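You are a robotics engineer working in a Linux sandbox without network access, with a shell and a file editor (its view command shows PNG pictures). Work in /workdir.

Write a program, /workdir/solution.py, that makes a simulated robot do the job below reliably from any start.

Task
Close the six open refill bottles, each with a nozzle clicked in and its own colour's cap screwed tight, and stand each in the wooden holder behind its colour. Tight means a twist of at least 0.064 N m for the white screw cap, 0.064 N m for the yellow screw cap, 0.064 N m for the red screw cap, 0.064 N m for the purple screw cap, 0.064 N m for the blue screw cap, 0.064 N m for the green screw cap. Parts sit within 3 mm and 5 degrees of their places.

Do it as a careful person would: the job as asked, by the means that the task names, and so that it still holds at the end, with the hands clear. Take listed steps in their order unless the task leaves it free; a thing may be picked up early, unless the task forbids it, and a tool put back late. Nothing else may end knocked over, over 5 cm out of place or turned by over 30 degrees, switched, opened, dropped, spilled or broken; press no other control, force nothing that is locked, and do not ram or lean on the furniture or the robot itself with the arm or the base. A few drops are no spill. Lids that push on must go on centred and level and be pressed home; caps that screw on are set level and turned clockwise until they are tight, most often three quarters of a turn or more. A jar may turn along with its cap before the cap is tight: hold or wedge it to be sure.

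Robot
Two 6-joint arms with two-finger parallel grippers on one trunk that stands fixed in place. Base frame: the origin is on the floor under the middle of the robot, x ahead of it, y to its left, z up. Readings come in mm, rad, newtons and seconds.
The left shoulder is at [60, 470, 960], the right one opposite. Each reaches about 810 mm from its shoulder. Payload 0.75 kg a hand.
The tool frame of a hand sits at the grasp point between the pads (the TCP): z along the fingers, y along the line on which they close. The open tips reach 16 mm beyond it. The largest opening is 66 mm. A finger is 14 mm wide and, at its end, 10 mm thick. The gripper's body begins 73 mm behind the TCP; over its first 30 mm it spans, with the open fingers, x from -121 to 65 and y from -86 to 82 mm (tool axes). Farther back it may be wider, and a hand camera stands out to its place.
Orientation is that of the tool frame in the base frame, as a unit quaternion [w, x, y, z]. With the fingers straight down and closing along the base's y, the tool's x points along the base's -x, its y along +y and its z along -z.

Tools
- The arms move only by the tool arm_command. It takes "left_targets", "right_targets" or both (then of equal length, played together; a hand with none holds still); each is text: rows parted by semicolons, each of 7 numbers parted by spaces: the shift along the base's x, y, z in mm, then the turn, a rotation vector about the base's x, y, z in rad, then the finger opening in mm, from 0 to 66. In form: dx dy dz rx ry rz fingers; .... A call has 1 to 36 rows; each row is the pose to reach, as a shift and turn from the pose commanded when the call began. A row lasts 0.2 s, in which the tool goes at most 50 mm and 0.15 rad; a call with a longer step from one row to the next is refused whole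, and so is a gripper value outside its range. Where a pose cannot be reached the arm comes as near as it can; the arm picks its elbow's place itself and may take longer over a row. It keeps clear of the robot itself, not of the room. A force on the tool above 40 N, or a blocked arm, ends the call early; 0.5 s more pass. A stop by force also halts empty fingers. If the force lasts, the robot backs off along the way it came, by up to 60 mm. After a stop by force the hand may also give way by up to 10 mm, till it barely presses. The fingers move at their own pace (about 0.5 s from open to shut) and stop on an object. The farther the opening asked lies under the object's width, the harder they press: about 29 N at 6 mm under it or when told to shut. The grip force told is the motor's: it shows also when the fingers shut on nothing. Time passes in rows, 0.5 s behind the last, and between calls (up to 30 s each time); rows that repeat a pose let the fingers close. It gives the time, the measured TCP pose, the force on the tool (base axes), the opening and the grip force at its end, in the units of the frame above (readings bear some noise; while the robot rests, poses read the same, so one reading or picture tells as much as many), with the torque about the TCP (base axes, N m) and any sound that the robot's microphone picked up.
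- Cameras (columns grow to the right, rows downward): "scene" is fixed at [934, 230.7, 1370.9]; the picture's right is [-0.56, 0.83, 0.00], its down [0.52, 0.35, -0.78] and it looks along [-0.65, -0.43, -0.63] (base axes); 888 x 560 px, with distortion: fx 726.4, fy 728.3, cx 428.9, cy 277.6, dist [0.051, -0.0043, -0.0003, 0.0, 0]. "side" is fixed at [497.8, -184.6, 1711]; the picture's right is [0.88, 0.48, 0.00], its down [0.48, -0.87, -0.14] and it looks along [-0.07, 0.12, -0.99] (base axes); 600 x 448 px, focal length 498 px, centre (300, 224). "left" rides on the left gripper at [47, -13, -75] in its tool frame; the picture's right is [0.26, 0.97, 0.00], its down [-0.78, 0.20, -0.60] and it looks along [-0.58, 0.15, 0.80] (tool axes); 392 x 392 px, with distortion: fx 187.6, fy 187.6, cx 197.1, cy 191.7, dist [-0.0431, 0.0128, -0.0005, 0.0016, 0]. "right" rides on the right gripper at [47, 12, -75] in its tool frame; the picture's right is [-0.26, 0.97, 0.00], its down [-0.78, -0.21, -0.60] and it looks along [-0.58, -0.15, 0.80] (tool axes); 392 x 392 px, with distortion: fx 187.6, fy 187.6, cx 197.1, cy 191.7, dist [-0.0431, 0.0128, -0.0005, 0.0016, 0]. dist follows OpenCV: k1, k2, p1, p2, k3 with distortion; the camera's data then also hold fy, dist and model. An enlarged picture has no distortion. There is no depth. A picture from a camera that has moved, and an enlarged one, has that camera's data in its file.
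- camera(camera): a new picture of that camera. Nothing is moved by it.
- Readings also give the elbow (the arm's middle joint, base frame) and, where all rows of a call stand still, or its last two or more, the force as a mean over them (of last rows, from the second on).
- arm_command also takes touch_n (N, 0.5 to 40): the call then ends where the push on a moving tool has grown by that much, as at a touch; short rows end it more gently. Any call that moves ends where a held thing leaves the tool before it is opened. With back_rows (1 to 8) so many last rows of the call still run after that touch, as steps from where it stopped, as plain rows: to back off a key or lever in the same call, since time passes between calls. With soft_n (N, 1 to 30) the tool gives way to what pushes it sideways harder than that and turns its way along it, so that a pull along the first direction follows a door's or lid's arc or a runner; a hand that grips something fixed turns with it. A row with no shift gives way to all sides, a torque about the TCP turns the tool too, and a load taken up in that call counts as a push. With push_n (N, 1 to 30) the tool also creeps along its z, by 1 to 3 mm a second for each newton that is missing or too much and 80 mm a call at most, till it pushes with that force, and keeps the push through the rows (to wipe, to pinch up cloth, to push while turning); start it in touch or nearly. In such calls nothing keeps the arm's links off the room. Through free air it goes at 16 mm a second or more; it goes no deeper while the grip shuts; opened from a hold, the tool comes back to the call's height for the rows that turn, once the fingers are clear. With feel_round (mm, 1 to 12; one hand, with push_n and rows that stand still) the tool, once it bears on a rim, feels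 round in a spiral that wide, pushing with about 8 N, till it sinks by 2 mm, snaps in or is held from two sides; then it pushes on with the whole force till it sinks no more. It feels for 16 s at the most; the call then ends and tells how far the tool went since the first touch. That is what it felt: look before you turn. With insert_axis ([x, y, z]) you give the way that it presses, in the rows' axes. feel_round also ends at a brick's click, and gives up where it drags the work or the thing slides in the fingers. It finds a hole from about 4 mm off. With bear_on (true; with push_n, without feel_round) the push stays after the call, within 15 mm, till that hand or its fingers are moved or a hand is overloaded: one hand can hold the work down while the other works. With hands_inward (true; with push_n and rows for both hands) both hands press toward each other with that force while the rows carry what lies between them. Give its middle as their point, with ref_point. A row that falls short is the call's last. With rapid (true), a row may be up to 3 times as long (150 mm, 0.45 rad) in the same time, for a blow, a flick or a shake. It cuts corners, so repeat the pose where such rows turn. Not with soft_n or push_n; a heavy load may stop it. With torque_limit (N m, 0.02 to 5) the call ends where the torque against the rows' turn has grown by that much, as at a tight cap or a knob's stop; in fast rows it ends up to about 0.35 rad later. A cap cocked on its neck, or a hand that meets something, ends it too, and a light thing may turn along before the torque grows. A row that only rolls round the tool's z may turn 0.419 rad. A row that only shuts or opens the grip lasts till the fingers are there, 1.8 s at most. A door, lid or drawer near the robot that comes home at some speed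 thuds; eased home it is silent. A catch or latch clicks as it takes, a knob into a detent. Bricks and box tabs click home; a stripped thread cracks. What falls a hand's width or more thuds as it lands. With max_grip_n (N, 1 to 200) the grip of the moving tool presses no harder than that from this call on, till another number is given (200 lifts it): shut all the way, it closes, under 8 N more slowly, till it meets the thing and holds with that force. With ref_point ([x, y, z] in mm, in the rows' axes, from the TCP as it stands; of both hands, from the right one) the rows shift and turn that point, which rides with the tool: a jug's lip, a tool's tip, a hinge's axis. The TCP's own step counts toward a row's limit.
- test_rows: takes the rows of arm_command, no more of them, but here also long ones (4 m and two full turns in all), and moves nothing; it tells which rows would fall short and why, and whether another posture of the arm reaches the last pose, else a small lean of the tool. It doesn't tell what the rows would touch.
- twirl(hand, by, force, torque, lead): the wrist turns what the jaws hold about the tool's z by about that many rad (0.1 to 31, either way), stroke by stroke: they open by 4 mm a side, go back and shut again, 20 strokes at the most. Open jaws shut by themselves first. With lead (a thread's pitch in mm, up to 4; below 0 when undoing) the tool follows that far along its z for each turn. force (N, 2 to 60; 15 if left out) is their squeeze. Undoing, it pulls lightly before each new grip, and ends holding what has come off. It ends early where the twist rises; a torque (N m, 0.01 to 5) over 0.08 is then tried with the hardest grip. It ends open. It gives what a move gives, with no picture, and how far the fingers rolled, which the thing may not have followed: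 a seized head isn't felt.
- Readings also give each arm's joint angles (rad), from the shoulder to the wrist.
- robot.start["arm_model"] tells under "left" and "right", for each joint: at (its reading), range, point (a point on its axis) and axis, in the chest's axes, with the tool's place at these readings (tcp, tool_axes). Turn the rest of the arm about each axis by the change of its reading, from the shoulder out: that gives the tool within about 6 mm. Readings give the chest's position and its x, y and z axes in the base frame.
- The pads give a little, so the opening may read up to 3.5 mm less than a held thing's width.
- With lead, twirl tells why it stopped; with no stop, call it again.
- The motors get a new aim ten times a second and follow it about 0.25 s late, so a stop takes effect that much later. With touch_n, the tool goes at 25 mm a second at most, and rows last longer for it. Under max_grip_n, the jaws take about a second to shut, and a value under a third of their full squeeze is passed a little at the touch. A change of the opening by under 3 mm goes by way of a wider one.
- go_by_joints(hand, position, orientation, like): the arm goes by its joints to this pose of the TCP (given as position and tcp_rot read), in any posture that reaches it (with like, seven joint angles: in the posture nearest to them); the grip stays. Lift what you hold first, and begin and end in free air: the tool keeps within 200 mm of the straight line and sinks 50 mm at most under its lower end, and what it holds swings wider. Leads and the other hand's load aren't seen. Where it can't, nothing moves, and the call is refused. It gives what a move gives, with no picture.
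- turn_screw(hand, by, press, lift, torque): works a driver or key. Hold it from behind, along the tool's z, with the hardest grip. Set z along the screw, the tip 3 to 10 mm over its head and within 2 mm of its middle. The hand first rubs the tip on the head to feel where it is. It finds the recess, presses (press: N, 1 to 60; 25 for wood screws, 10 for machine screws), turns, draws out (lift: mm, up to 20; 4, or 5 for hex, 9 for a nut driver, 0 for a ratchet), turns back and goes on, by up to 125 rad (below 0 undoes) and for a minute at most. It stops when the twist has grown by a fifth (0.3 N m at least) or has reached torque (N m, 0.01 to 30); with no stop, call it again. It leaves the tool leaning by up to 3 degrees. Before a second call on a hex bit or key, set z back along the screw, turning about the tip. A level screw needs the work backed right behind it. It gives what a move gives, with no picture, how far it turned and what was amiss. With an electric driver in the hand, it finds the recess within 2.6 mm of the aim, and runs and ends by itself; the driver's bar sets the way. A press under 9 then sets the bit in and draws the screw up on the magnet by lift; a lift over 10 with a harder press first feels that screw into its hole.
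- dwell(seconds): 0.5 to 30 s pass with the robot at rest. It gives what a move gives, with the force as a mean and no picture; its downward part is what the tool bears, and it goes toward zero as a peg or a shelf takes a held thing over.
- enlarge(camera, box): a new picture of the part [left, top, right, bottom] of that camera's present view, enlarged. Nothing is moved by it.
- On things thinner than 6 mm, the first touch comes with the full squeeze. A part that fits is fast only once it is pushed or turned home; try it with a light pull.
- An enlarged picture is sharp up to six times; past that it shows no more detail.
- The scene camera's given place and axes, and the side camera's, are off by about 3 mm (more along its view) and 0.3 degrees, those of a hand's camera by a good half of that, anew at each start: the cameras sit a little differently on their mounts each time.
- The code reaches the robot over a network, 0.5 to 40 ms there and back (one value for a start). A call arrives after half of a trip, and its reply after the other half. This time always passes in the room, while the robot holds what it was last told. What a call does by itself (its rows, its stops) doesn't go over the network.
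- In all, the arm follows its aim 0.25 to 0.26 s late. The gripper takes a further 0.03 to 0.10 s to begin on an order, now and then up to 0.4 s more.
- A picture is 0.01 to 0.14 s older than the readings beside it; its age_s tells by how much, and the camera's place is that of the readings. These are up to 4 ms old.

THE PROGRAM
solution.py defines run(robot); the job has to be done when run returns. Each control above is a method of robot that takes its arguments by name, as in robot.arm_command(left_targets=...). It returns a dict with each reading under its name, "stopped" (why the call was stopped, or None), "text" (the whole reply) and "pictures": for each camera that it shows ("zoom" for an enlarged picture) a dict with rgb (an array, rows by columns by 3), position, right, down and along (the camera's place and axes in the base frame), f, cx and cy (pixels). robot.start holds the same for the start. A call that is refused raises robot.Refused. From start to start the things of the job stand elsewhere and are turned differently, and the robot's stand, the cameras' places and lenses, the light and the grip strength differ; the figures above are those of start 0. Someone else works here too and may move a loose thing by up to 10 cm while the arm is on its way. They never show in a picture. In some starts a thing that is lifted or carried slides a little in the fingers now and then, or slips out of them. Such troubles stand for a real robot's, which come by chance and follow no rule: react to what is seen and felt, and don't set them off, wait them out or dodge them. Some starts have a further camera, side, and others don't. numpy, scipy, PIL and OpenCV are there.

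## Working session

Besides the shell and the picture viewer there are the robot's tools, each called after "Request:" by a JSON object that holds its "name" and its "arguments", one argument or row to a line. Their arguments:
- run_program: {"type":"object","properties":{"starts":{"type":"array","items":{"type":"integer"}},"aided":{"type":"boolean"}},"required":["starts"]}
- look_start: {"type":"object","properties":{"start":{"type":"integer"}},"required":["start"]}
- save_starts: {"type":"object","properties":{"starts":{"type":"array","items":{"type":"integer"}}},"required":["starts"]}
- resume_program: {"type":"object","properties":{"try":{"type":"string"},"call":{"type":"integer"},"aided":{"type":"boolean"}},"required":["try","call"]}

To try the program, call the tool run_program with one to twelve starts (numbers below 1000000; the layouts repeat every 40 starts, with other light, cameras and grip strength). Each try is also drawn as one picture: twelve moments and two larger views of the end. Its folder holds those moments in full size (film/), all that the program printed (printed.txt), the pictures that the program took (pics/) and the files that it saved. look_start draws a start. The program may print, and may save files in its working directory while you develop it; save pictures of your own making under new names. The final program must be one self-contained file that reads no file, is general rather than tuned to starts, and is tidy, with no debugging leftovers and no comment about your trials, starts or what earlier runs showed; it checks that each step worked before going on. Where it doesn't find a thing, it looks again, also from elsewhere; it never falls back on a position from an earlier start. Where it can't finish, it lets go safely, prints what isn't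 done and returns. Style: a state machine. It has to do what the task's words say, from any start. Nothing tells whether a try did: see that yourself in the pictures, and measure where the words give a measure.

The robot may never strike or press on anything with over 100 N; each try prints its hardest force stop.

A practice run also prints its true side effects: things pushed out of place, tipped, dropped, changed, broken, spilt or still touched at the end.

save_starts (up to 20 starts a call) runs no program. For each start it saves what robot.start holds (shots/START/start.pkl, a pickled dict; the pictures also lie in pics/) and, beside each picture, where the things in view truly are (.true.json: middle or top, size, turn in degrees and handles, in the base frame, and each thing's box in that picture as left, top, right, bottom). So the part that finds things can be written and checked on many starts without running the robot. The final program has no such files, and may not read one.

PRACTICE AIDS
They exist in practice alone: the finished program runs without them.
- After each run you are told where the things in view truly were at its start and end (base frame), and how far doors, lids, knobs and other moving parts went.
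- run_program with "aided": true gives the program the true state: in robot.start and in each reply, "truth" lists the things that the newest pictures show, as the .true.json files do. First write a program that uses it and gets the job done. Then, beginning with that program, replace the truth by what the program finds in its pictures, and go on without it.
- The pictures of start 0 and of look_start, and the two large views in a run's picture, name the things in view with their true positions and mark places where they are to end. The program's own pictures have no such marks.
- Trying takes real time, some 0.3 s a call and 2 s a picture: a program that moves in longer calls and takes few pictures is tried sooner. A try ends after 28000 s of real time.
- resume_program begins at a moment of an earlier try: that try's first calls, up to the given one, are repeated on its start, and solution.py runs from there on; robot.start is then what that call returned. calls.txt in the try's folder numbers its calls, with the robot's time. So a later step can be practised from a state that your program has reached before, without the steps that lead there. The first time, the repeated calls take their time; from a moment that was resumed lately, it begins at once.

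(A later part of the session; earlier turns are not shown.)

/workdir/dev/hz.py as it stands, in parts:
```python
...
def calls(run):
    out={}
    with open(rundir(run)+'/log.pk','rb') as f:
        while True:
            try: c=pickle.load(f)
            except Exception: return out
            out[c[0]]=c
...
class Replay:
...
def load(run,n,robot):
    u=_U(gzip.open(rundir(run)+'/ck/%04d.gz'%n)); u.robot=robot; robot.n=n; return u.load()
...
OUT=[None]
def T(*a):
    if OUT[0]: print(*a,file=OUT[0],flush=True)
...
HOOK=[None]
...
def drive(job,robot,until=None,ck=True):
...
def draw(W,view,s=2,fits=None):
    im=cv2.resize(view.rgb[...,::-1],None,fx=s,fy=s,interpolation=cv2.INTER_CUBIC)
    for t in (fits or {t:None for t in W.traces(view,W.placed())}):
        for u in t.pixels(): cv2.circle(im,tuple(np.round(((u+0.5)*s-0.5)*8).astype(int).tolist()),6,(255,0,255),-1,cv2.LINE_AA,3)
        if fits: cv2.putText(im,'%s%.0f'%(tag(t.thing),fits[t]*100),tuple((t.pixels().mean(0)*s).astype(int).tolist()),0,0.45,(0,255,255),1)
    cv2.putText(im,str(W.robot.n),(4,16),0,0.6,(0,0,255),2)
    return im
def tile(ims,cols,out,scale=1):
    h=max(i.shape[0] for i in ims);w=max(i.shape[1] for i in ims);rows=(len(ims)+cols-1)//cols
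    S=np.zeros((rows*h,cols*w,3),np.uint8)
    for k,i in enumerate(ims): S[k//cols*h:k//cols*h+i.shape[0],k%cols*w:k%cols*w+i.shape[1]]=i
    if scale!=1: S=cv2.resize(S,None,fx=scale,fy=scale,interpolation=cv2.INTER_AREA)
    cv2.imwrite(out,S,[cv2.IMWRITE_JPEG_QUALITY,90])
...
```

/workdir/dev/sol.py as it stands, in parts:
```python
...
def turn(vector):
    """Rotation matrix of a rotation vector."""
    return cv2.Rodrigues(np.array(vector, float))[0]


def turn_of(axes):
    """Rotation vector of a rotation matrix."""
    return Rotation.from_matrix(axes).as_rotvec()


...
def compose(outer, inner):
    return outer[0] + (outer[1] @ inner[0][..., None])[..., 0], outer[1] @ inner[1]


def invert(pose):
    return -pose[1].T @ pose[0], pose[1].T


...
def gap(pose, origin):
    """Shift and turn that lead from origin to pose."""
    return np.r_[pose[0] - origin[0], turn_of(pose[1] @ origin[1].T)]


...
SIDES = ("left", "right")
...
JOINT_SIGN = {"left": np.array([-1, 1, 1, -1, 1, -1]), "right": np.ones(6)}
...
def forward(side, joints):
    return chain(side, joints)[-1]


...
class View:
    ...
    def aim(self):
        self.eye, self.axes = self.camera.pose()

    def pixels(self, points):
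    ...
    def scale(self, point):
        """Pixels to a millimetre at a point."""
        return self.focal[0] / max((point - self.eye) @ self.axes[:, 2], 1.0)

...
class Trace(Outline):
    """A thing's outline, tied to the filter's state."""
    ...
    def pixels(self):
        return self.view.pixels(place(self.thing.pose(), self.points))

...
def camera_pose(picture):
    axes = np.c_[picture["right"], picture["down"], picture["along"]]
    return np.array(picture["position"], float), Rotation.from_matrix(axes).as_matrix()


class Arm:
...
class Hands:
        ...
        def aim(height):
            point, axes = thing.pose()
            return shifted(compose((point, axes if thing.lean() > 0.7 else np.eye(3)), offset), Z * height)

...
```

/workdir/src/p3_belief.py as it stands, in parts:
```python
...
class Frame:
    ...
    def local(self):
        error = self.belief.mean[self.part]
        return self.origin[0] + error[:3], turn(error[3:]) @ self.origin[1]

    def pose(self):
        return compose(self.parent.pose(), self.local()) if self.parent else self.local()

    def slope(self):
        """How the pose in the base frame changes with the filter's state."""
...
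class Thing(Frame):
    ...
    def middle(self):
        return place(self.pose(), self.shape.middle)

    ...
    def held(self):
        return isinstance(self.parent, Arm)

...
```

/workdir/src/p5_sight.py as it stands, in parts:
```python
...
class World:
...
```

View /workdir/view/a.jpg

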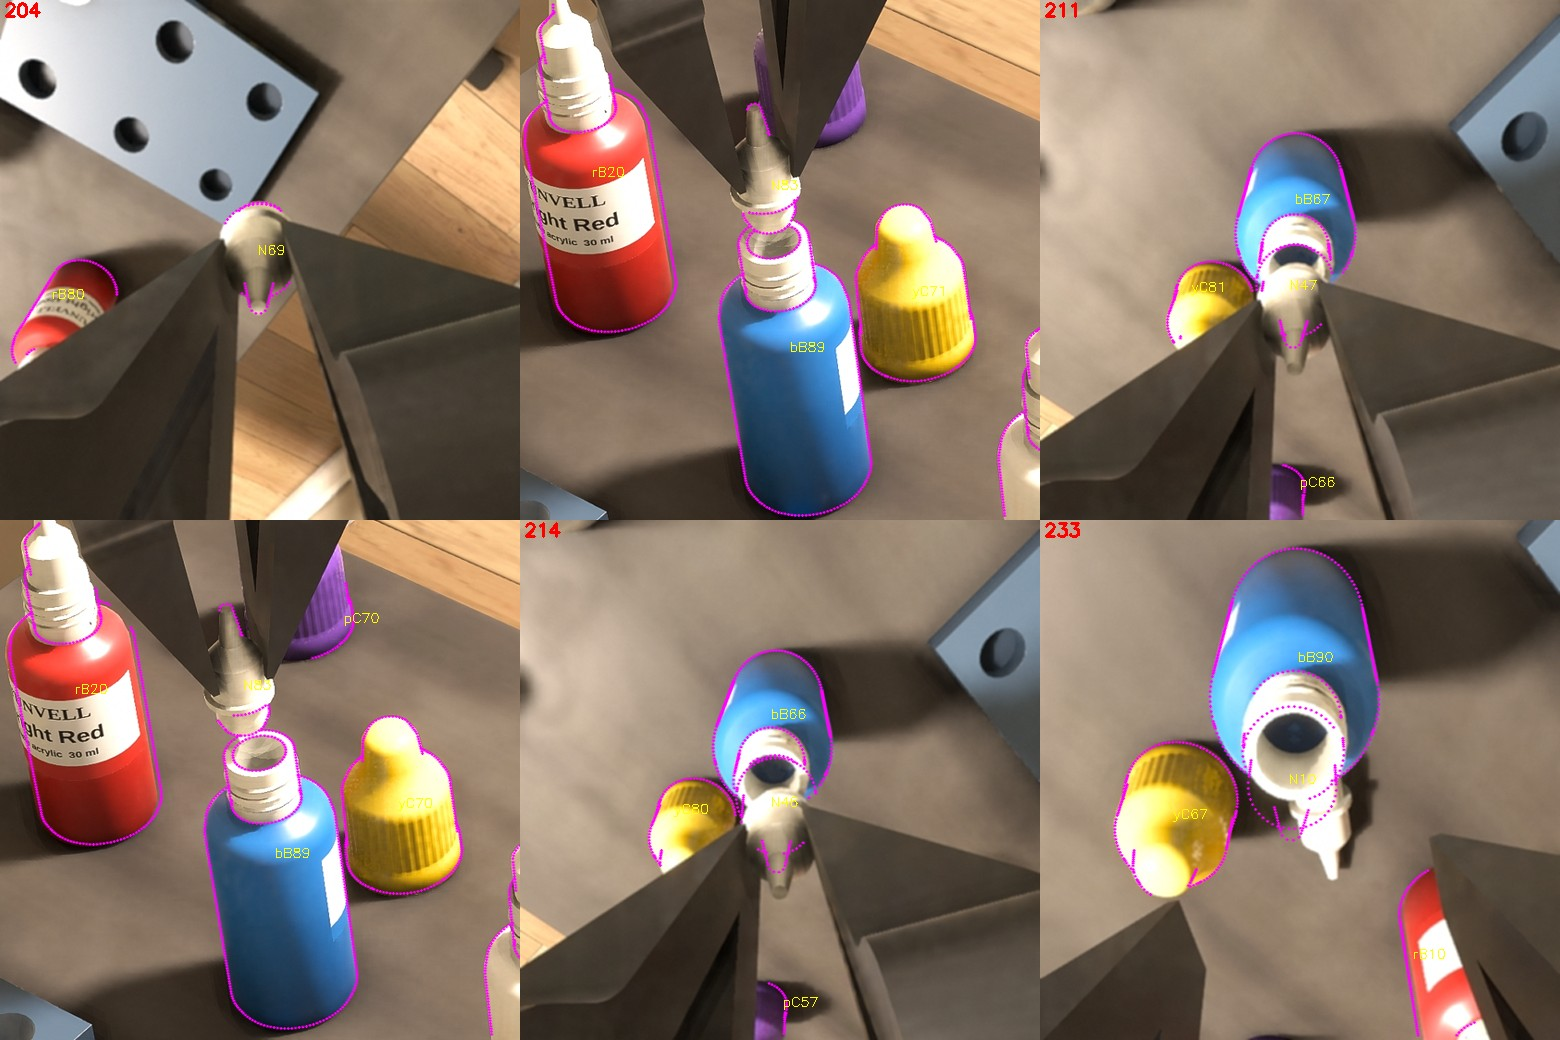

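```bash
cd /workdir/dev; cat > d1.py <<'E'
from hz import *
def hook(W,view,fits):
    n=W.held()
    if n:
        n=n[0]; a=n.parent; b=W.bottles['blue']; B=W.belief
        s=n.slope()-b.slope(); sd=np.sqrt(np.diag(s@B.cov@s.T))
        s2=a.slope(); sd2=np.sqrt(np.diag(s2@B.cov@s2.T))
        print('      local',n.local()[0],np.degrees(n.local()[1][:2,2]),'sd',np.sqrt(np.diag(B.cov)[n.part])[:3],'rel',n.pose()[0]-b.pose()[0],'sd',sd[:3],'tool',a.pose()[0]-forward(a.side,a.joints)[0],sd2[:3],'slack',B.mean[a.slack][:3],'b',b.pose()[0], 'red',W.bottles['red'].pose()[0])
HOOK[0]=hook; OUT[0]=sys.stdout
R=Replay('024',214); job=load('024',202,R); drive(job,R,ck=False)
print([ (x['name'],x['centre'],x['tilt']) for x in R.tr if 'bottle' in x['name'] or 'nozzle' in x['name']])
E
python3 d1.py | cut -c1-260
```

```text
== 202 deliver ('blue', 'nozzle') t=0 real=0 cpu=1
  put nozzle to blue bottle [ 497. -241.  812.]
    pic 204 right f419 rB80~ N69~
      local [ 3.27 -0.2  28.56] [ 0.2  -0.38] sd [0.39 0.2  0.76] rel [ 88.61 -99.65 111.98] sd [0.53 0.45 0.88] tool [-1.1   5.23 -1.58] [1.37 1.25 0.51] slack [-0.51  0.51  0.39] b [ 497.47 -241.18  749.87] red [ 477.51 -318.79  749.97]
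    pic 206 right f188 bB87 wB6 yC77 gC80 bC88 pC43~ N73 N83~
      local [ 3.28 -0.24 28.6 ] [ 0.23 -0.24] sd [0.4  0.19 0.78] rel [  2.95   3.11 114.32] sd [0.37 0.39 0.86] tool [-1.47  8.22 -1.52] [1.27 1.24 0.46] slack [-0.06  0.18  0.31] b [ 497.47 -241.18  749.87] red [ 477.52 -318.8   749.96]
    pic 206 right f188 bB88 wB66 yC80 gC78 bC88 pC57~ N70 N83~
      local [ 3.27 -0.24 28.61] [ 0.23 -0.24] sd [0.41 0.19 0.78] rel [  2.97   3.13 114.4 ] sd [0.36 0.39 0.86] tool [-1.45  8.24 -1.42] [1.27 1.24 0.45] slack [-0.05  0.2   0.4 ] b [ 497.47 -241.18  749.87] red [ 477.52 -318.8   749.96]
    pic 207 scene f2109 rB25 gB83 bB86 pB18 wB75 yC79 gC71 bC86 pC78 N81 N88~
      local [ 3.34 -0.29 28.52] [ 0.16 -0.2 ] sd [0.36 0.17 0.54] rel [  2.85   3.18 114.44] sd [0.3  0.32 0.42] tool [-1.57  8.23 -1.47] [1.25 1.23 0.39] slack [-0.15  0.19  0.34] b [ 497.47 -241.18  749.87] red [ 477.52 -318.8   749.96]
    pic 208 right f185 bB80 wB61 yC82 gC83 bC82 pC52~ N70 N95~
      local [ 3.32 -0.33 28.56] [ 0.18 -0.13] sd [0.31 0.16 0.51] rel [  2.7    2.96 114.39] sd [0.26 0.28 0.39] tool [-1.58  8.18 -1.48] [1.25 1.23 0.37] slack [-0.16  0.15  0.33] b [ 497.47 -241.18  749.87] red [ 477.52 -318.8   749.96]
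   settle 209 [-1.75  0.48 -1.56] [-0.16 -0.37 -0.08] fz 0.9
    pic 210 scene f4224 rB20 bB88 wB64 yC71 pC75~ N33~
      local [ 3.32 -0.33 28.55] [ 0.19 -0.13] sd [0.31 0.16 0.5 ] rel [-1.55  0.41 75.56] sd [0.34 0.35 0.45] tool [-1.56  8.36 -1.44] [1.27 1.25 0.42] slack [-0.13  0.14  0.3 ] b [ 497.47 -241.18  749.87] red [ 477.52 -318.8   749.96]
    pic 210 scene f4224 rB20 bB89 wB64 yC71 N83~
      local [-0.46 -0.1  31.88] [-0.56  0.02] sd [1.26 0.24 1.15] rel [-3.01 -3.15 72.19] sd [0.83 0.97 1.1 ] tool [-1.33  8.19 -1.45] [1.27 1.24 0.42] slack [ 0.07 -0.02  0.28] b [ 497.47 -241.18  749.87] red [ 477.52 -318.8   749.96]
    pic 211 right f420 bB63 yC86~ pC66~ N0~
      local [-1.15 -0.06 32.39] [-0.58  0.01] sd [1.12 0.24 1.03] rel [-2.42 -4.79 70.97] sd [0.72 0.87 0.98] tool [-1.43  8.28 -1.49] [1.25 1.23 0.39] slack [-0.04  0.12  0.29] b [ 497.47 -241.19  749.86] red [ 477.52 -318.79  749.96]
    pic 211 right f420 bB67 yC81~ pC66~ N47
      local [ 5.15 -0.03 33.4 ] [ 0.6  -0.42] sd [0.61 0.23 1.57] rel [ 0.77  0.63 69.99] sd [0.44 0.48 1.55] tool [-1.4   8.25 -1.49] [1.25 1.23 0.39] slack [-0.01  0.09  0.28] b [ 497.47 -241.19  749.86] red [ 477.52 -318.79  749.96]
   peer  bB:[0.5 -0.8 0.1]t0/0 local [ 5.15 -0.03 33.4 ] [ 0.6  -0.42]
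   settle 212 [ 0.06 -0.81 -1.1 ] [-0.17 -0.05 -0.07] fz -0.6
    pic 213 scene f4237 rB20 bB89 wB65 yC70 pC70~ N0
      local [ 5.15 -0.03 33.4 ] [ 0.6  -0.42] sd [0.61 0.23 1.57] rel [ 0.09 -0.91 71.49] sd [0.45 0.48 1.56] tool [-1.34  8.14 -1.5 ] [1.26 1.23 0.39] slack [-0.01  0.09  0.28] b [ 497.47 -241.19  749.86] red [ 477.52 -318.79  749.96]
    pic 213 scene f4237 rB20 bB89 wB65 yC70 pC70~ N83~
      local [ 0.3   0.18 30.4 ] [-1.62 -0.26] sd [1.39 0.29 1.25] rel [-2.1  -5.28 74.47] sd [0.91 1.07 1.21] tool [-1.3   8.1  -1.49] [1.26 1.23 0.39] slack [0.03 0.06 0.3 ] b [ 497.47 -241.19  749.86] red [ 477.52 -318.79  749.96]
    pic 214 right f417 bB63 yC80~ pC61~ N0~
      local [-0.06  0.2  30.82] [-1.64 -0.28] sd [1.37 0.29 1.22] rel [-1.48 -6.78 74.68] sd [0.9  1.05 1.19] tool [-1.36  8.05 -1.4 ] [1.25 1.23 0.38] slack [-0.04  0.1   0.41] b [ 497.47 -241.19  749.85] red [ 477.52 -318.79  749.96]
    pic 214 right f417 bB66 yC80~ pC57~ N46
      local [ 9.2   0.25 30.55] [-4.37 -0.45] sd [0.58 0.24 1.53] rel [ 3.22  1.18 74.98] sd [0.44 0.43 1.51] tool [-1.31  8.01 -1.45] [1.25 1.23 0.38] slack [-0.    0.06  0.36] b [ 497.47 -241.19  749.86] red [ 477.52 -318.79  749.96]
   peer  bB:[0.5 -0.8 0.1]t0/0 local [ 9.2   0.25 30.55] [-4.37 -0.45]
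END 215 real=7 cpu=12
[('wooden bottle holder', [582.0, -60.0, 762.0], 0), ('white refill bottle', [498.0, -164.0, 785.0], 0), ('yellow refill bottle', [503.0, 70.0, 785.0], 0), ('red refill bottle', [478.0, -320.0, 785.0], 0), ('purple refill bottle', [498.0, -60.0, 785.0], 0), ('
```

```bash
cd /workdir/dev; cat > d2.py <<'E'
from hz import *
ims=[]
def hook(W,view,fits):
    if W.robot.n in (207,210):
        n=W.held()[0]; s=3 if W.robot.n==210 else 6
        im=draw(W,view,s,fits); c=(view.pixels(n.middle())*s).astype(int)
        ims.append(im[max(0,c[1]-350):c[1]+450,c[0]-260:c[0]+260])
HOOK[0]=hook
R=Replay('024',210); job=load('024',202,R); drive(job,R,ck=False)
tile(ims,3,'/workdir/view/a.jpg')
E
python3 d2.py | cut -c1-260
```

```text
(no output)
```

View /workdir/view/a.jpg

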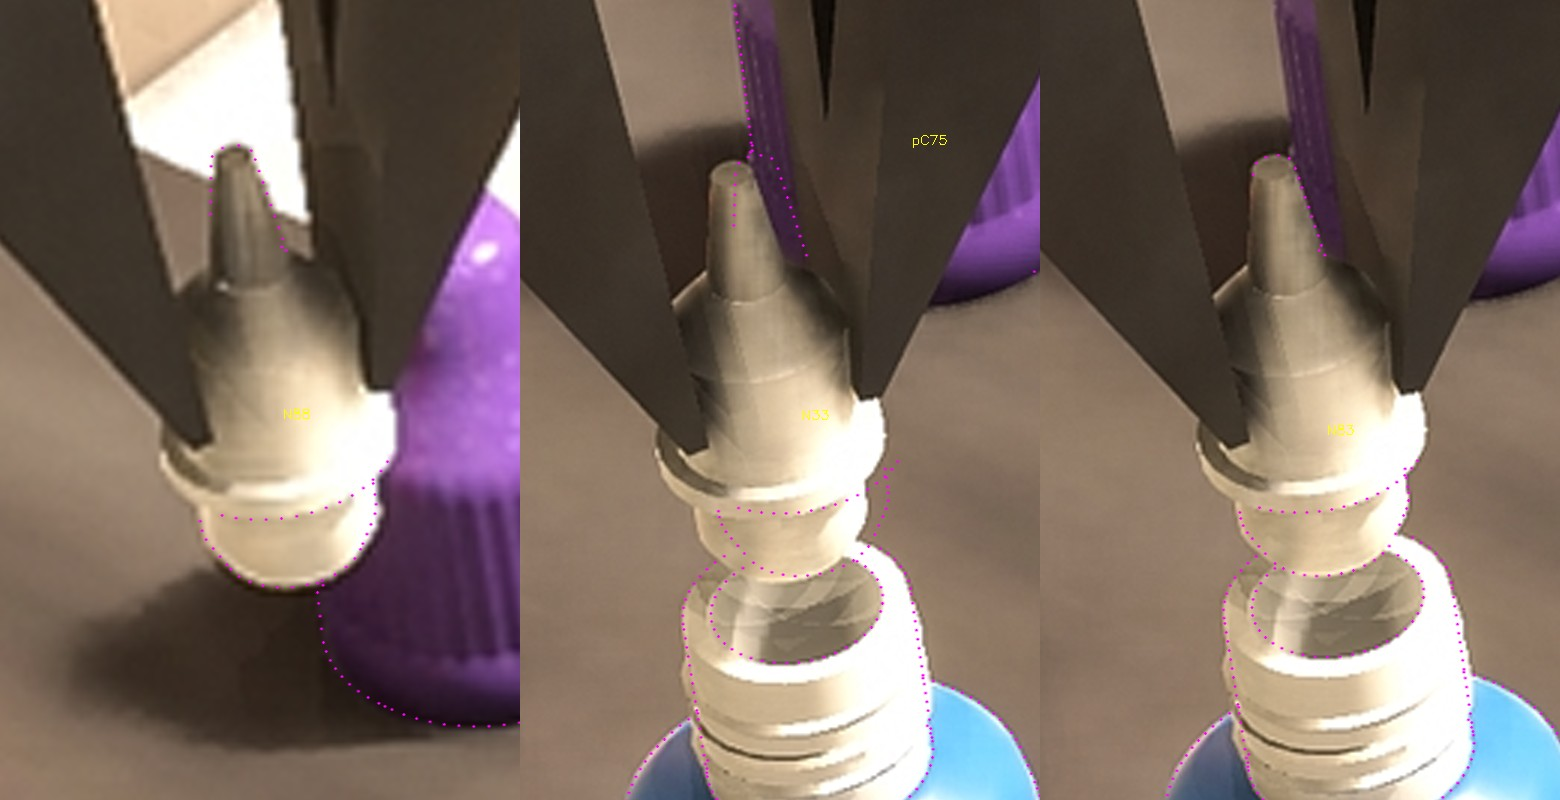

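```bash
cd /workdir/dev; cat > d2.py <<'E'
from hz import *
ims=[]
Trace.strayed=lambda s:False
old=World.observe
def obs(W,view,things=None):
    if W.robot.n in (204,208,211):
        view.aim(); n=W.held()[0]; s=8/view.scale(n.middle())*1.6
        im=draw(W,view,s); c=(view.pixels(n.middle())*s).astype(int)
        ims.append(im[max(0,c[1]-500):c[1]+300,c[0]-260:c[0]+260])
        print(W.robot.n,n.parent.joints,n.parent.width)
    return old(W,view,things)
World.observe=obs
R=Replay('024',211); job=load('024',202,R); drive(job,R,ck=False)
tile(ims,3,'/workdir/view/a.jpg')
for k in (203,205,209,212): 
    c=R.c[k]; print(k,c[1],c[3].get('right_joint angles'),c[3].get('right_grip_width'),c[3].get('right_force'),[ (x['centre'],x['tilt']) for x in c[3].get('truth',[]) if 'nozzle' in x['name']])
for k in (204,206,207,208,210,211):
    c=R.c[k]; print(k,[p.get('age_s') for p in c[3]['pictures'].values()],[ (x['centre'],x['tilt']) for x in c[3].get('truth',[]) if 'nozzle' in x['name']])
E
python3 d2.py | cut -c1-360
```

```text
204 [0.22 0.79 0.91 0.01 1.51 2.54] 10.3
208 [0.46 0.6  1.25 0.01 1.37 2.56] 10.3
211 [0.46 0.62 1.34 0.   1.24 2.56] 10.3
203 arm_command [0.229, 0.785, 0.0, 0.916, 0.003, 1.506, 2.541] 10.3 [1.9, -0.6, -2.0] [([498.0, -164.0, 828.0], 2), ([503.0, 70.0, 827.0], 0), ([479.0, -320.0, 828.0], 2), ([586.0, -275.0, 770.0], 0), ([498.0, -60.0, 827.0], 1)]
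205 arm_command [0.464, 0.595, 0.0, 1.25, 0.009, 1.367, 2.56] 10.3 [4.6, 1.9, 0.2] [([498.0, -164.0, 828.0], 2), ([503.0, 70.0, 827.0], 0), ([479.0, -320.0, 828.0], 2), ([586.0, -275.0, 770.0], 0), ([498.0, -60.0, 827.0], 1)]
209 arm_command [0.463, 0.621, 0.0, 1.342, 0.0, 1.243, 2.567] 10.3 [0.6, -0.4, 0.9] [([498.0, -164.0, 828.0], 2), ([503.0, 70.0, 827.0], 0), ([479.0, -320.0, 828.0], 2), ([586.0, -275.0, 770.0], 0), ([498.0, -60.0, 827.0], 1)]
212 arm_command [0.454, 0.618, 0.0, 1.344, 0.01, 1.246, 2.553] 10.3 [3.1, 2.6, -0.6] [([498.0, -164.0, 828.0], 2), ([503.0, 70.0, 827.0], 0), ([479.0, -320.0, 828.0], 2), ([586.0, -275.0, 770.0], 0), ([498.0, -60.0, 827.0], 1)]
204 [0.024] [([498.0, -164.0, 828.0], 2), ([503.0, 70.0, 827.0], 0), ([479.0, -320.0, 828.0], 2), ([586.0, -275.0, 770.0], 0), ([498.0, -60.0, 827.0], 1)]
206 [0.041] [([498.0, -164.0, 828.0], 2), ([503.0, 70.0, 827.0], 0), ([479.0, -320.0, 828.0], 2), ([586.0, -275.0, 770.0], 0), ([498.0, -60.0, 827.0], 1)]
207 [0.04] [([498.0, -164.0, 828.0], 2), ([503.0, 70.0, 827.0], 0), ([479.0, -320.0, 828.0], 2), ([586.0, -275.0, 770.0], 0), ([498.0, -60.0, 827.0], 1)]
208 [0.017] [([498.0, -164.0, 828.0], 2), ([503.0, 70.0, 827.0], 0), ([479.0, -320.0, 828.0], 2), ([586.0, -275.0, 770.0], 0), ([498.0, -60.0, 827.0], 1)]
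210 [0.034] [([498.0, -164.0, 828.0], 2), ([503.0, 70.0, 827.0], 0), ([479.0, -320.0, 828.0], 2), ([586.0, -275.0, 770.0], 0), ([498.0, -60.0, 827.0], 1)]
211 [0.044] [([498.0, -164.0, 828.0], 2), ([503.0, 70.0, 827.0], 0), ([479.0, -320.0, 828.0], 2), ([586.0, -275.0, 770.0], 0), ([498.0, -60.0, 827.0], 1)]
```

View /workdir/view/a.jpg

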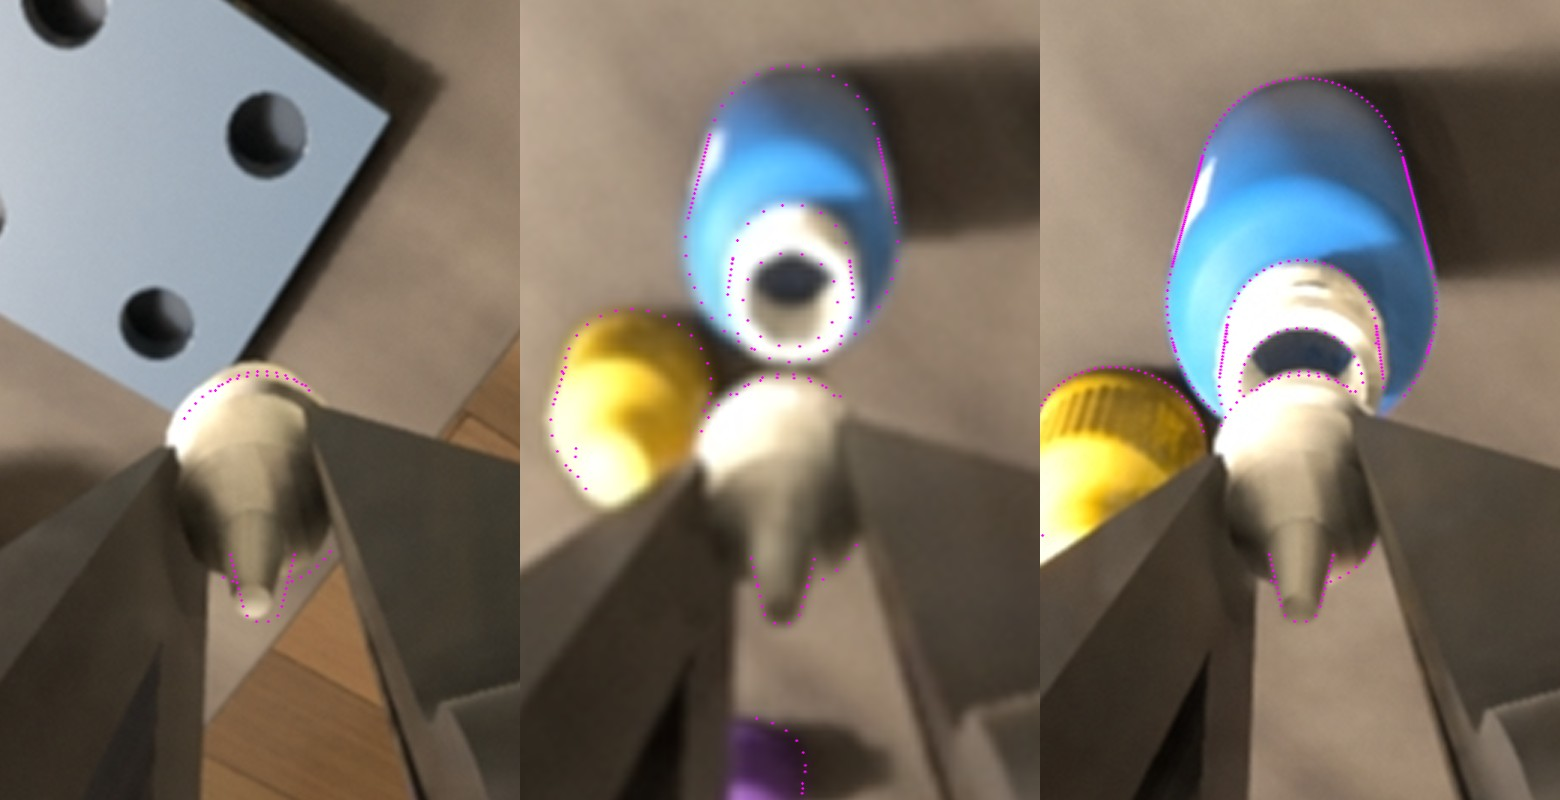

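```bash
cd /workdir/dev; cat > d3.py <<'E'
from hz import *
np.set_printoptions(precision=4)
old=Arm.sighted; rows=[]
def sighted(s,p):
    j=s.joints.copy(); old(s,p)
    g=gap(forward(s.side,s.joints),forward(s.side,j)); print(s.robot.n,s.side,(s.joints-j)*1000,g[:3].round(2),p.get('age_s'))
Arm.sighted=sighted
Trace.strayed=lambda s:False
R=Replay('024',214); job=load('024',189,R); drive(job,R,ck=False)
for k in (205,209,212): print(R.c[k][2], R.c[k][3]['clock'],R.c[k][3]['right_position'])
for k in (206,207,208,210,211): print(k,{a:b for a,b in R.c[k][3].items() if a not in('truth','pictures')}, {a:b for a,b in list(R.c[k][3]['pictures'].values())[0].items()})
E
python3 d3.py | cut -c1-700
```

```text
192 right [-3.6417  5.3615 -9.6758  3.3208  6.8236 -4.102 ] [ 0.9  -1.13 -0.06] 0.02
195 right [ -3.9501   5.4724 -10.2537   2.9672   7.2619  -5.177 ] [ 1.09 -1.35 -0.08] 0.019
196 right [-0.151   0.9296  0.9261  0.0028 -1.2703 -0.3101] [-0.14 -0.11 -0.77] 0.029
200 right [-3.9629  4.9766 -9.3653  2.9061  6.3501 -5.9187] [ 1.08 -1.38 -0.12] 0.028
204 right [-4.5566  5.2378 -9.925   3.007   7.5068 -4.9732] [ 0.91 -1.69  0.1 ] 0.024
206 right [-3.6603  2.1542 -4.4722  2.6369  4.132  -4.7283] [ 0.84 -1.02  0.23] 0.041
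208 right [-0.2444 -0.7005  1.2395 -0.0145 -0.6264 -0.0007] [-0.1  -0.19 -0.  ] 0.017
211 right [-3.9306  3.3131 -3.4548  2.0358  1.6058 -5.5936] [ 1.06 -1.19 -0.68] 0.044
DIVERGED at 213 arm_command logged enlarge
{'right_targets': '-22.89643 24.51819 -2.75384 0.00182 0.00644 0.04908 0.00000; -44.70743 48.72680 -3.86072 0.00192 0.00814 0.10184 0.00000; -66.51487 72.92265 -4.80746 0.00195 0.00960 0.15450 0.00000; -88.30565 97.11012 -5.59535 0.00193 0.01078 0.20707 0.00000'} 219.6 [499.9, -248.4, 894.0]
{'right_targets': '-2.74217 -2.68798 -34.21306 -0.01803 0.02473 -0.00031 0.00000; -4.16681 -4.12836 -52.85251 -0.01964 0.02241 -0.00132 0.00000'} 222.4 [495.9, -252.2, 855.4]
{'right_targets': '1.47689 -1.07818 16.40450 0.02350 -0.01589 0.00020 0.00000'} 224.9 [496.4, -255.0, 856.2]
206 {'stopped': None, 'text': 'taken', 'taken': ''} {'position': array([ 539.3, -213.1,  966.4]), 'right': array([ 0.7042, -0.7093, -0.0314]), 'down': array([-0.5268, -0.5518,  0.6465]), 'along': array([-0.476 , -0.4387, -0.7622]), 'f': 187.6, 'cx': 197.1, 'cy': 191.7, 'fy': 187.6, 'dist': array([-0.0431,  0.0128, -0.0005,  0.0016,  0.    ]), 'model': 'radial', 'age_s': 0.041}
207 {'stopped': None, 'text': '2.90 times; it has an f, cx and cy of its own', '2.90 times; it has an f, cx and cy of its own': ''} {'position': array([ 934. ,  230.7, 1370.9]), 'right': array([-0.5559,  0.8313,  0.    ]), 'down': array([ 0.5234,  0.35  , -0.7769]), 'along': array([-0.6458, -0.4319, -0.6296]), 'f': 2109.1, 'cx': 818.0, 'cy': 211.9, 'age_s': 0.04}
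208 {'stopped': None, 'text': '0.99 times; it has an f, cx and cy of its own', '0.99 times; it has an f, cx and cy of its own': ''} {'position': array([ 539.2, -213.3,  966.4]), 'right': array([ 0.704 , -0.7095, -0.0314]), 'down': array([-0.527 , -0.5517,  0.6465]), 'along': array([-0.476 , -0.4386, -0.7623]), 'f': 184.8, 'cx': 198.3, 'cy': 195.2, 'age_s': 0.017}
210 {'stopped': None, 'text': '5.82 times; it has an f, cx and cy of its own', '5.82 times; it has an f, cx and cy of its own': ''} {'position': array([ 934. ,  230.7, 1370.9]), 'right': array([-0.5559,  0.8313,  0.    ]), 'down': array([ 0.5234,  0.35  , -0.7769]), 'along': array([-0.6458, -0.4319, -0.6296]), 'f': 4224.2, 'cx': 1182.1, 'cy': 78.6, 'age_s': 0.034}
211 {'stopped': None, 'text': '2.24 times; it has an f, cx and cy of its own', '2.24 times; it has an f, cx and cy of its own': ''} {'position': array([ 535.1, -216.8,  927. ]), 'right': array([ 0.7016, -0.7123, -0.0209]), 'down': array([-0.5352, -0.5461,  0.6444]), 'along': array([-0.4705, -0.4409, -0.7644]), 'f': 419.5, 'cx': 193.5, 'cy': 310.5, 'age_s': 0.044}
```

```bash
cd /workdir/dev; cat > d4.py <<'E'
from hz import *
np.set_printoptions(precision=2)
for run in ('023','024','019_2'):
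    C=calls(run); last=None; k0=0; print(run)
    for k,c in C.items():
        r=c[3]
        if isinstance(r,str): continue
        if 'clock' in r: last=r; fresh=True
        elif last and c[2]['camera'] in SIDES and fresh:
            s=c[2]['camera']; w,*xyz=last[s+'_tcp_rot']; pose=np.array(last[s+'_position']),Rotation.from_quat([*xyz,w]).as_matrix()
            m=compose(invert(pose),camera_pose(list(r['pictures'].values())[0])); fresh=False
            j=np.delete(last[s+'_joint angles'],2)*JOINT_SIGN[s]; g=gap(pose,forward(s,j))
            k0+=1
            if k0%4==1 or run=='024': print(k,s,m[0],turn_of(m[1])*1000,'fk',g[:3],g[3:]*1000)
E
python3 d4.py | cut -c1-200
```

```text
023
11 left [ 47.34 -12.74 -75.87] [-541.35 -416.75 1264.86] fk [ 0.01 -0.15  0.22] [-1.86 -1.89  0.73]
24 right [ 46.64  11.79 -75.48] [-448.52 -580.2  1760.61] fk [-0.22  0.1  -0.03] [-1.14  1.03  0.65]
36 right [ 46.31  12.57 -76.15] [-446.7  -580.91 1760.89] fk [-0.39  0.08 -0.07] [-0.65  0.94  1.07]
56 right [ 46.84  13.44 -75.82] [-444.98 -584.22 1758.24] fk [ 0.33 -0.19 -0.35] [-1.37  1.24 -2.68]
81 right [ 46.39  13.27 -75.46] [-446.54 -582.7  1759.8 ] fk [-0.45 -0.56 -0.51] [-0.89  1.35 -1.19]
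95 right [ 46.52  13.23 -75.16] [-445.26 -583.95 1757.22] fk [ 0.41 -0.45  0.18] [-1.6  -1.6  -0.75]
117 right [ 46.45  13.03 -75.49] [-444.55 -581.88 1758.8 ] fk [-0.07 -0.41 -0.96] [-3.43  0.4  -0.96]
132 right [ 46.22  13.26 -75.32] [-445.99 -582.42 1759.55] fk [-0.04 -0.44 -0.53] [-1.97  1.74  0.66]
157 right [ 47.73  11.4  -75.76] [-448.51 -581.82 1760.71] fk [-0.31 -0.07 -0.61] [ 1.06  0.24 -1.03]
172 right [ 47.97  11.72 -75.45] [-450.74 -583.92 1759.2 ] fk [-0.12  0.33  0.57] [ 0.29  0.96 -0.07]
198 right [ 46.56  13.5  -75.3 ] [-446.02 -584.29 1758.24] fk [ 0.13 -0.12  0.46] [-0.18 -0.54 -0.33]
024
192 right [ 46.57  13.21 -75.39] [-445.42 -583.95 1757.77] fk [-0.03  0.72 -0.07] [-0.94 -0.23 -0.92]
195 right [ 46.47  13.32 -75.36] [-446.01 -582.28 1759.78] fk [0.24 0.02 0.34] [-0.55  1.23  0.75]
200 right [ 46.68  13.41 -75.28] [-446.83 -583.25 1757.83] fk [-0.13 -0.2   0.28] [-0.23  0.22 -1.31]
204 right [ 46.11  13.54 -75.53] [-445.21 -583.25 1759.13] fk [-0.08  0.16 -0.  ] [-1.83  1.66  0.49]
206 right [ 46.31  12.81 -75.7 ] [-446.5  -582.88 1758.07] fk [ 0.52 -0.25 -0.63] [-0.95 -0.25 -2.4 ]
211 right [ 46.5   13.14 -74.71] [-448.01 -582.73 1758.22] fk [-0.14  0.13  0.01] [ 0.46 -0.05 -1.05]
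214 right [ 46.19  13.12 -75.99] [-445.72 -583.33 1758.67] fk [ 0.06 -0.04 -0.17] [-0.11  0.42 -2.53]
233 right [ 46.08  13.23 -76.4 ] [-446.27 -583.62 1757.25] fk [ 0.39 -0.17 -0.28] [-0.88 -1.27 -1.94]
019_2
11 left [ 46.21 -12.46 -75.99] [-543.75 -420.89 1262.81] fk [-0.17 -0.05 -0.32] [-0.09  0.27 -0.07]
24 right [ 46.95  13.53 -75.76] [-445.32 -581.46 1757.85] fk [ 0.01  0.03 -0.21] [-0.86 -1.97 -1.45]
```

```bash
cd /workdir/dev; cat > d4.py <<'E'
from hz import *
np.set_printoptions(precision=2)
for run in ('023','019_2','021'):
  C=calls(run)
  for side in SIDES:
    last=None; A=[];b=[];ks=[];Q=[];Rm=[]
    for k,c in C.items():
        r=c[3]
        if isinstance(r,str): continue
        if 'clock' in r: last=r; fresh=True
        elif last and c[2]['camera']==side and fresh:
            s=side; w,*xyz=last[s+'_tcp_rot']; pose=np.array(last[s+'_position']),Rotation.from_quat([*xyz,w]).as_matrix()
            cp=camera_pose(list(r['pictures'].values())[0]); fresh=False
            A.append(np.c_[pose[1],np.eye(3)]); b.append(cp[0]-pose[0]); ks.append(k); Q.append(np.delete(last[s+'_joint angles'],2)); Rm.append(turn_of(pose[1].T@cp[1]))
    if len(A)<5: continue
    x=np.linalg.lstsq(np.concatenate(A),np.concatenate(b),rcond=None)[0]
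    res=np.array(b)-np.array(A)@x
    print(run,side,len(A),x,'rms',res.std(0), np.std(Rm,0)*1000)
    if run=='023' and side=='right':
        for k,r,q,m in zip(ks,res,Q,Rm): print('  ',k,r,q,(m-np.mean(Rm,0))*1000)
E
python3 d4.py | cut -c1-200
```

```text
023 right 40 [ 47.16  12.49 -75.45   0.26  -1.02  -0.  ] rms [0.19 0.16 0.18] [1.98 1.26 1.07]
   21 [ 0.09  0.39 -0.04] [ 0.62  0.25  1.54 -0.    1.35  0.01] [-2.18  1.08 -1.2 ]
   24 [-0.17  0.16  0.06] [0.67 0.35 1.39 0.01 1.46 1.2 ] [-1.47  2.31  1.39]
   27 [0.12 0.18 0.01] [ 0.49  0.47  1.2  -0.01  1.54 -1.19] [-2.59  1.44 -0.29]
   30 [-0.08  0.13 -0.01] [0.04 0.83 1.05 0.69 1.55 1.16] [ 1.18  1.39 -0.67]
   33 [ 0.44 -0.09 -0.18] [0.06 0.93 1.09 0.69 1.45 1.1 ] [2.73 0.64 0.69]
   36 [ 0.18  0.01 -0.04] [0.05 0.99 1.06 0.69 1.42 1.08] [0.36 1.6  1.66]
   42 [-0.07 -0.08 -0.2 ] [0.05 0.82 1.04 0.68 1.57 1.2 ] [-0.28  0.42  0.18]
   45 [ 0.06 -0.03 -0.  ] [ 0.93  0.94  0.82 -0.28  0.79 -2.69] [ 1.67 -0.84  1.82]
   49 [ 0.46 -0.41  0.26] [ 0.92  0.97  0.84 -0.29  0.75 -2.67] [ 2.3  -0.67  2.84]
   56 [-0.13 -0.03  0.13] [ 0.93  0.98  0.84 -0.3   0.75 -2.66] [ 2.07 -1.71 -0.98]
   70 [0.08 0.17 0.43] [ 0.93  0.98  0.82 -0.28  0.8  -2.68] [-0.46 -3.13  0.19]
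   75 [-0.05 -0.05  0.12] [0.23 0.66 1.2  0.01 1.35 2.12] [0.93 0.69 1.24]
   78 [-0.22 -0.2  -0.23] [ 0.25  0.76  1.25 -0.    1.2   2.14] [ 0.8   0.71 -0.75]
   81 [0.23 0.04 0.  ] [0.24 0.8  1.27 0.   1.14 2.14] [ 0.52 -0.19  0.58]
   86 [0.04 0.05 0.08] [0.24 0.65 1.17 0.01 1.39 2.13] [ 0.89 -0.25  0.38]
   88 [-0.2   0.01  0.06] [ 0.34  0.41  1.57 -0.    1.22  2.44] [ 2.95 -0.62  0.27]
   91 [ 0.2  -0.05  0.19] [ 0.34  0.46  1.62 -0.02  1.11  2.46] [ 2.07 -0.95 -0.49]
   95 [ 0.04  0.09 -0.26] [ 0.34  0.47  1.63 -0.02  1.09  2.45] [ 1.79 -1.44 -2.01]
   108 [-0.05  0.12  0.12] [ 0.34  0.46  1.62 -0.02  1.14  2.46] [ 0.17 -2.06 -0.76]
   112 [ 0.11 -0.09  0.01] [ 0.36  0.75  1.03 -0.    1.44  2.27] [ 2.12 -0.21 -1.78]
   115 [-0.27 -0.15 -0.17] [0.36 0.82 1.13 0.   1.25 2.26] [-0.32  0.18 -1.13]
   117 [0.03 0.18 0.06] [0.36 0.87 1.13 0.   1.21 2.25] [ 2.5   0.63 -0.43]
   122 [-0.09 -0.04 -0.23] [0.36 0.74 1.   0.   1.47 2.26] [ 0.49 -1.53 -0.29]
   124 [ 0.05 -0.14  0.11] [0.6  0.73 1.01 0.   1.48 2.69] [ 1.53 -0.43  0.43]
   128 [-0.17  0.07 -0.11] [0.59 0.78 1.05 0.01 1.38 2.7 ] [ 0.71  1.46 -0.97]
   132 [-0.09 -0.19 -0.08] [0.59 0.79 1.05 0.01 1.38 2.7 ] [1.06 0.09 0.33]
   148 [-0.   -0.18  0.18] [0.59 0.79 1.03 0.01 1.43 2.69] [ 1.04 -1.58 -1.11]
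   152 [ 0.   -0.06  0.11] [ 0.24  0.67  1.2   0.17  1.11 -0.66] [-3.14  0.04 -0.21]
   155 [-0.21  0.01 -0.41] [ 0.24  0.76  1.27  0.2   0.95 -0.7 ] [-1.82  0.64  1.29]
   157 [ 0.15 -0.17  0.13] [ 0.23  0.81  1.27  0.22  0.91 -0.73] [-1.46  0.69  1.49]
   163 [-0.43 -0.03 -0.05] [ 0.23  0.65  1.19  0.19  1.15 -0.67] [-2.39  0.11  1.18]
   165 [0.39 0.22 0.32] [ 0.73  0.81  0.91  0.04  1.23 -0.11] [-2.56  2.74 -0.02]
   169 [ 0.16 -0.14 -0.19] [ 0.73  0.83  0.97  0.04  1.13 -0.11] [-3.77  0.66  1.21]
   172 [-0.23 -0.07 -0.16] [ 0.73  0.83  0.98  0.03  1.12 -0.11] [-3.68 -1.41 -0.02]
   188 [ 0.06 -0.21 -0.02] [ 0.73  0.84  0.96  0.04  1.17 -0.11] [-5.09  1.85  0.2 ]
   192 [-0.    0.11 -0.03] [0.23 0.8  0.95 0.01 1.45 2.54] [ 1.68  0.17 -0.74]
   195 [-0.11  0.13 -0.23] [0.23 0.87 1.03 0.   1.3  2.54] [-0.83 -0.45 -0.27]
   198 [ 0.06 -0.1  -0.15] [ 0.23  0.93  1.02 -0.    1.27  2.54] [ 1.03 -1.78 -0.98]
   201 [-0.01  0.37  0.27] [0.23 0.8  0.9  0.01 1.52 2.53] [-0.48 -1.1  -1.69]
   205 [-0.37  0.05  0.13] [ 0.47  0.59  1.27 -0.    1.36  2.57] [-0.07  0.78 -0.61]
```

```bash
cd /workdir/dev; cat > d5.py <<'E'
from hz import *
np.set_printoptions(precision=2)
M={s:[] for s in SIDES}
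for n in range(40):
    st=pickle.load(open(f'/workdir/shots/{n}/start.pkl','rb'))
    for s in SIDES:
        w,*xyz=st[s+'_tcp_rot']; pose=np.array(st[s+'_position']),Rotation.from_quat([*xyz,w]).as_matrix()
        m=compose(invert(pose),camera_pose(st['pictures'][s])); M[s].append(np.r_[m[0],turn_of(m[1])*1000,st['pictures'][s]['f']])
for s in SIDES:
    a=np.array(M[s]); print(s,a.mean(0),a.std(0)); print(a[:6])
# rotation offset regression
C=calls('023'); A=[];b=[]
M0=turn(np.array(M['right']).mean(0)[3:6]/1000)
for k,c in C.items():
    r=c[3]
    if 'clock' in r: last=r; fresh=True
    elif k>5 and c[2]['camera']=='right' and fresh:
        w,*xyz=last['right_tcp_rot']; R=Rotation.from_quat([*xyz,w]).as_matrix(); cp=camera_pose(list(r['pictures'].values())[0]); fresh=False
        A.append(np.c_[R,np.eye(3)]); b.append(turn_of(cp[1]@(R@M0).T)*1000)
x=np.linalg.lstsq(np.concatenate(A),np.concatenate(b),rcond=None)[0]; print(x,(np.array(b)-np.array(A)@x).std(0))
E
python3 d5.py | cut -c1-200; grep ' arm ' ../runs/023_start0/trace.txt ../runs/019_start*/trace.txt
```

```text
left [  46.98  -12.64  -75.91 -543.76 -417.83 1263.99  187.6 ] [0.42 0.49 0.16 1.1  0.99 1.06 0.  ]
[[  47.91  -12.83  -75.81 -544.94 -416.88 1265.01  187.6 ]
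 [  46.86  -13.32  -76.06 -544.89 -416.37 1263.79  187.6 ]
 [  46.43  -12.97  -75.79 -541.77 -416.38 1264.14  187.6 ]
 [  47.08  -13.07  -75.79 -546.05 -415.98 1262.01  187.6 ]
 [  46.71  -12.33  -75.66 -545.34 -416.56 1263.39  187.6 ]
 [  46.76  -13.07  -75.99 -542.67 -416.7  1264.4   187.6 ]]
right [  46.97   12.76  -75.52 -447.88 -582.22 1759.57  187.6 ] [0.95 0.72 0.17 1.44 1.38 1.1  0.  ]
[[  46.86   11.48  -75.37 -449.55 -580.81 1761.09  187.6 ]
 [  46.3    13.12  -75.53 -449.87 -581.51 1759.71  187.6 ]
 [  46.91   13.34  -75.66 -446.05 -580.9  1759.41  187.6 ]
 [  46.17   13.27  -75.3  -448.49 -581.32 1759.11  187.6 ]
 [  48.     13.38  -75.69 -449.88 -581.39 1760.64  187.6 ]
 [  46.37   13.67  -75.79 -445.45 -582.51 1760.1   187.6 ]]
[ 0.22 -0.26  0.33  1.75  0.66  0.6 ] [0.83 0.86 0.9 ]
../runs/023_start0/trace.txt:  arm left [ 14.52  -7.58  10.57 -85.55 -13.29  80.3 ] [ 3.72  7.08 -0.99] mount [-1.09  1.26  0.01]
../runs/023_start0/trace.txt:  arm right [ 25.22   3.32 -10.04  -6.81 -63.68  12.95] [-9.54 -5.86 -2.11] mount [0.93 0.26 0.34]
../runs/019_start0/trace.txt:  arm left [ 10.23 -11.55  12.13 -86.2  -10.48  78.84] [ 5.13  7.   -2.63] mount [-1.11  1.07  0.31]
../runs/019_start0/trace.txt:  arm right [ 14.17   3.38 -13.48  -1.28 -61.8    4.65] [-11.52  -4.25  -2.17] mount [ 0.87 -0.1   0.51]
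../runs/019_start2/trace.txt:  arm left [-6.12 26.87  2.29 33.32 51.01 26.38] [ 9.69 -1.36  5.24] mount [ 1.15  0.68 -0.44]
../runs/019_start2/trace.txt:  arm right [-23.31   0.01  -5.01  71.76 -20.6   -2.32] [-5.92 -5.24  0.08] mount [ 0.49  0.9  -0.03]
```

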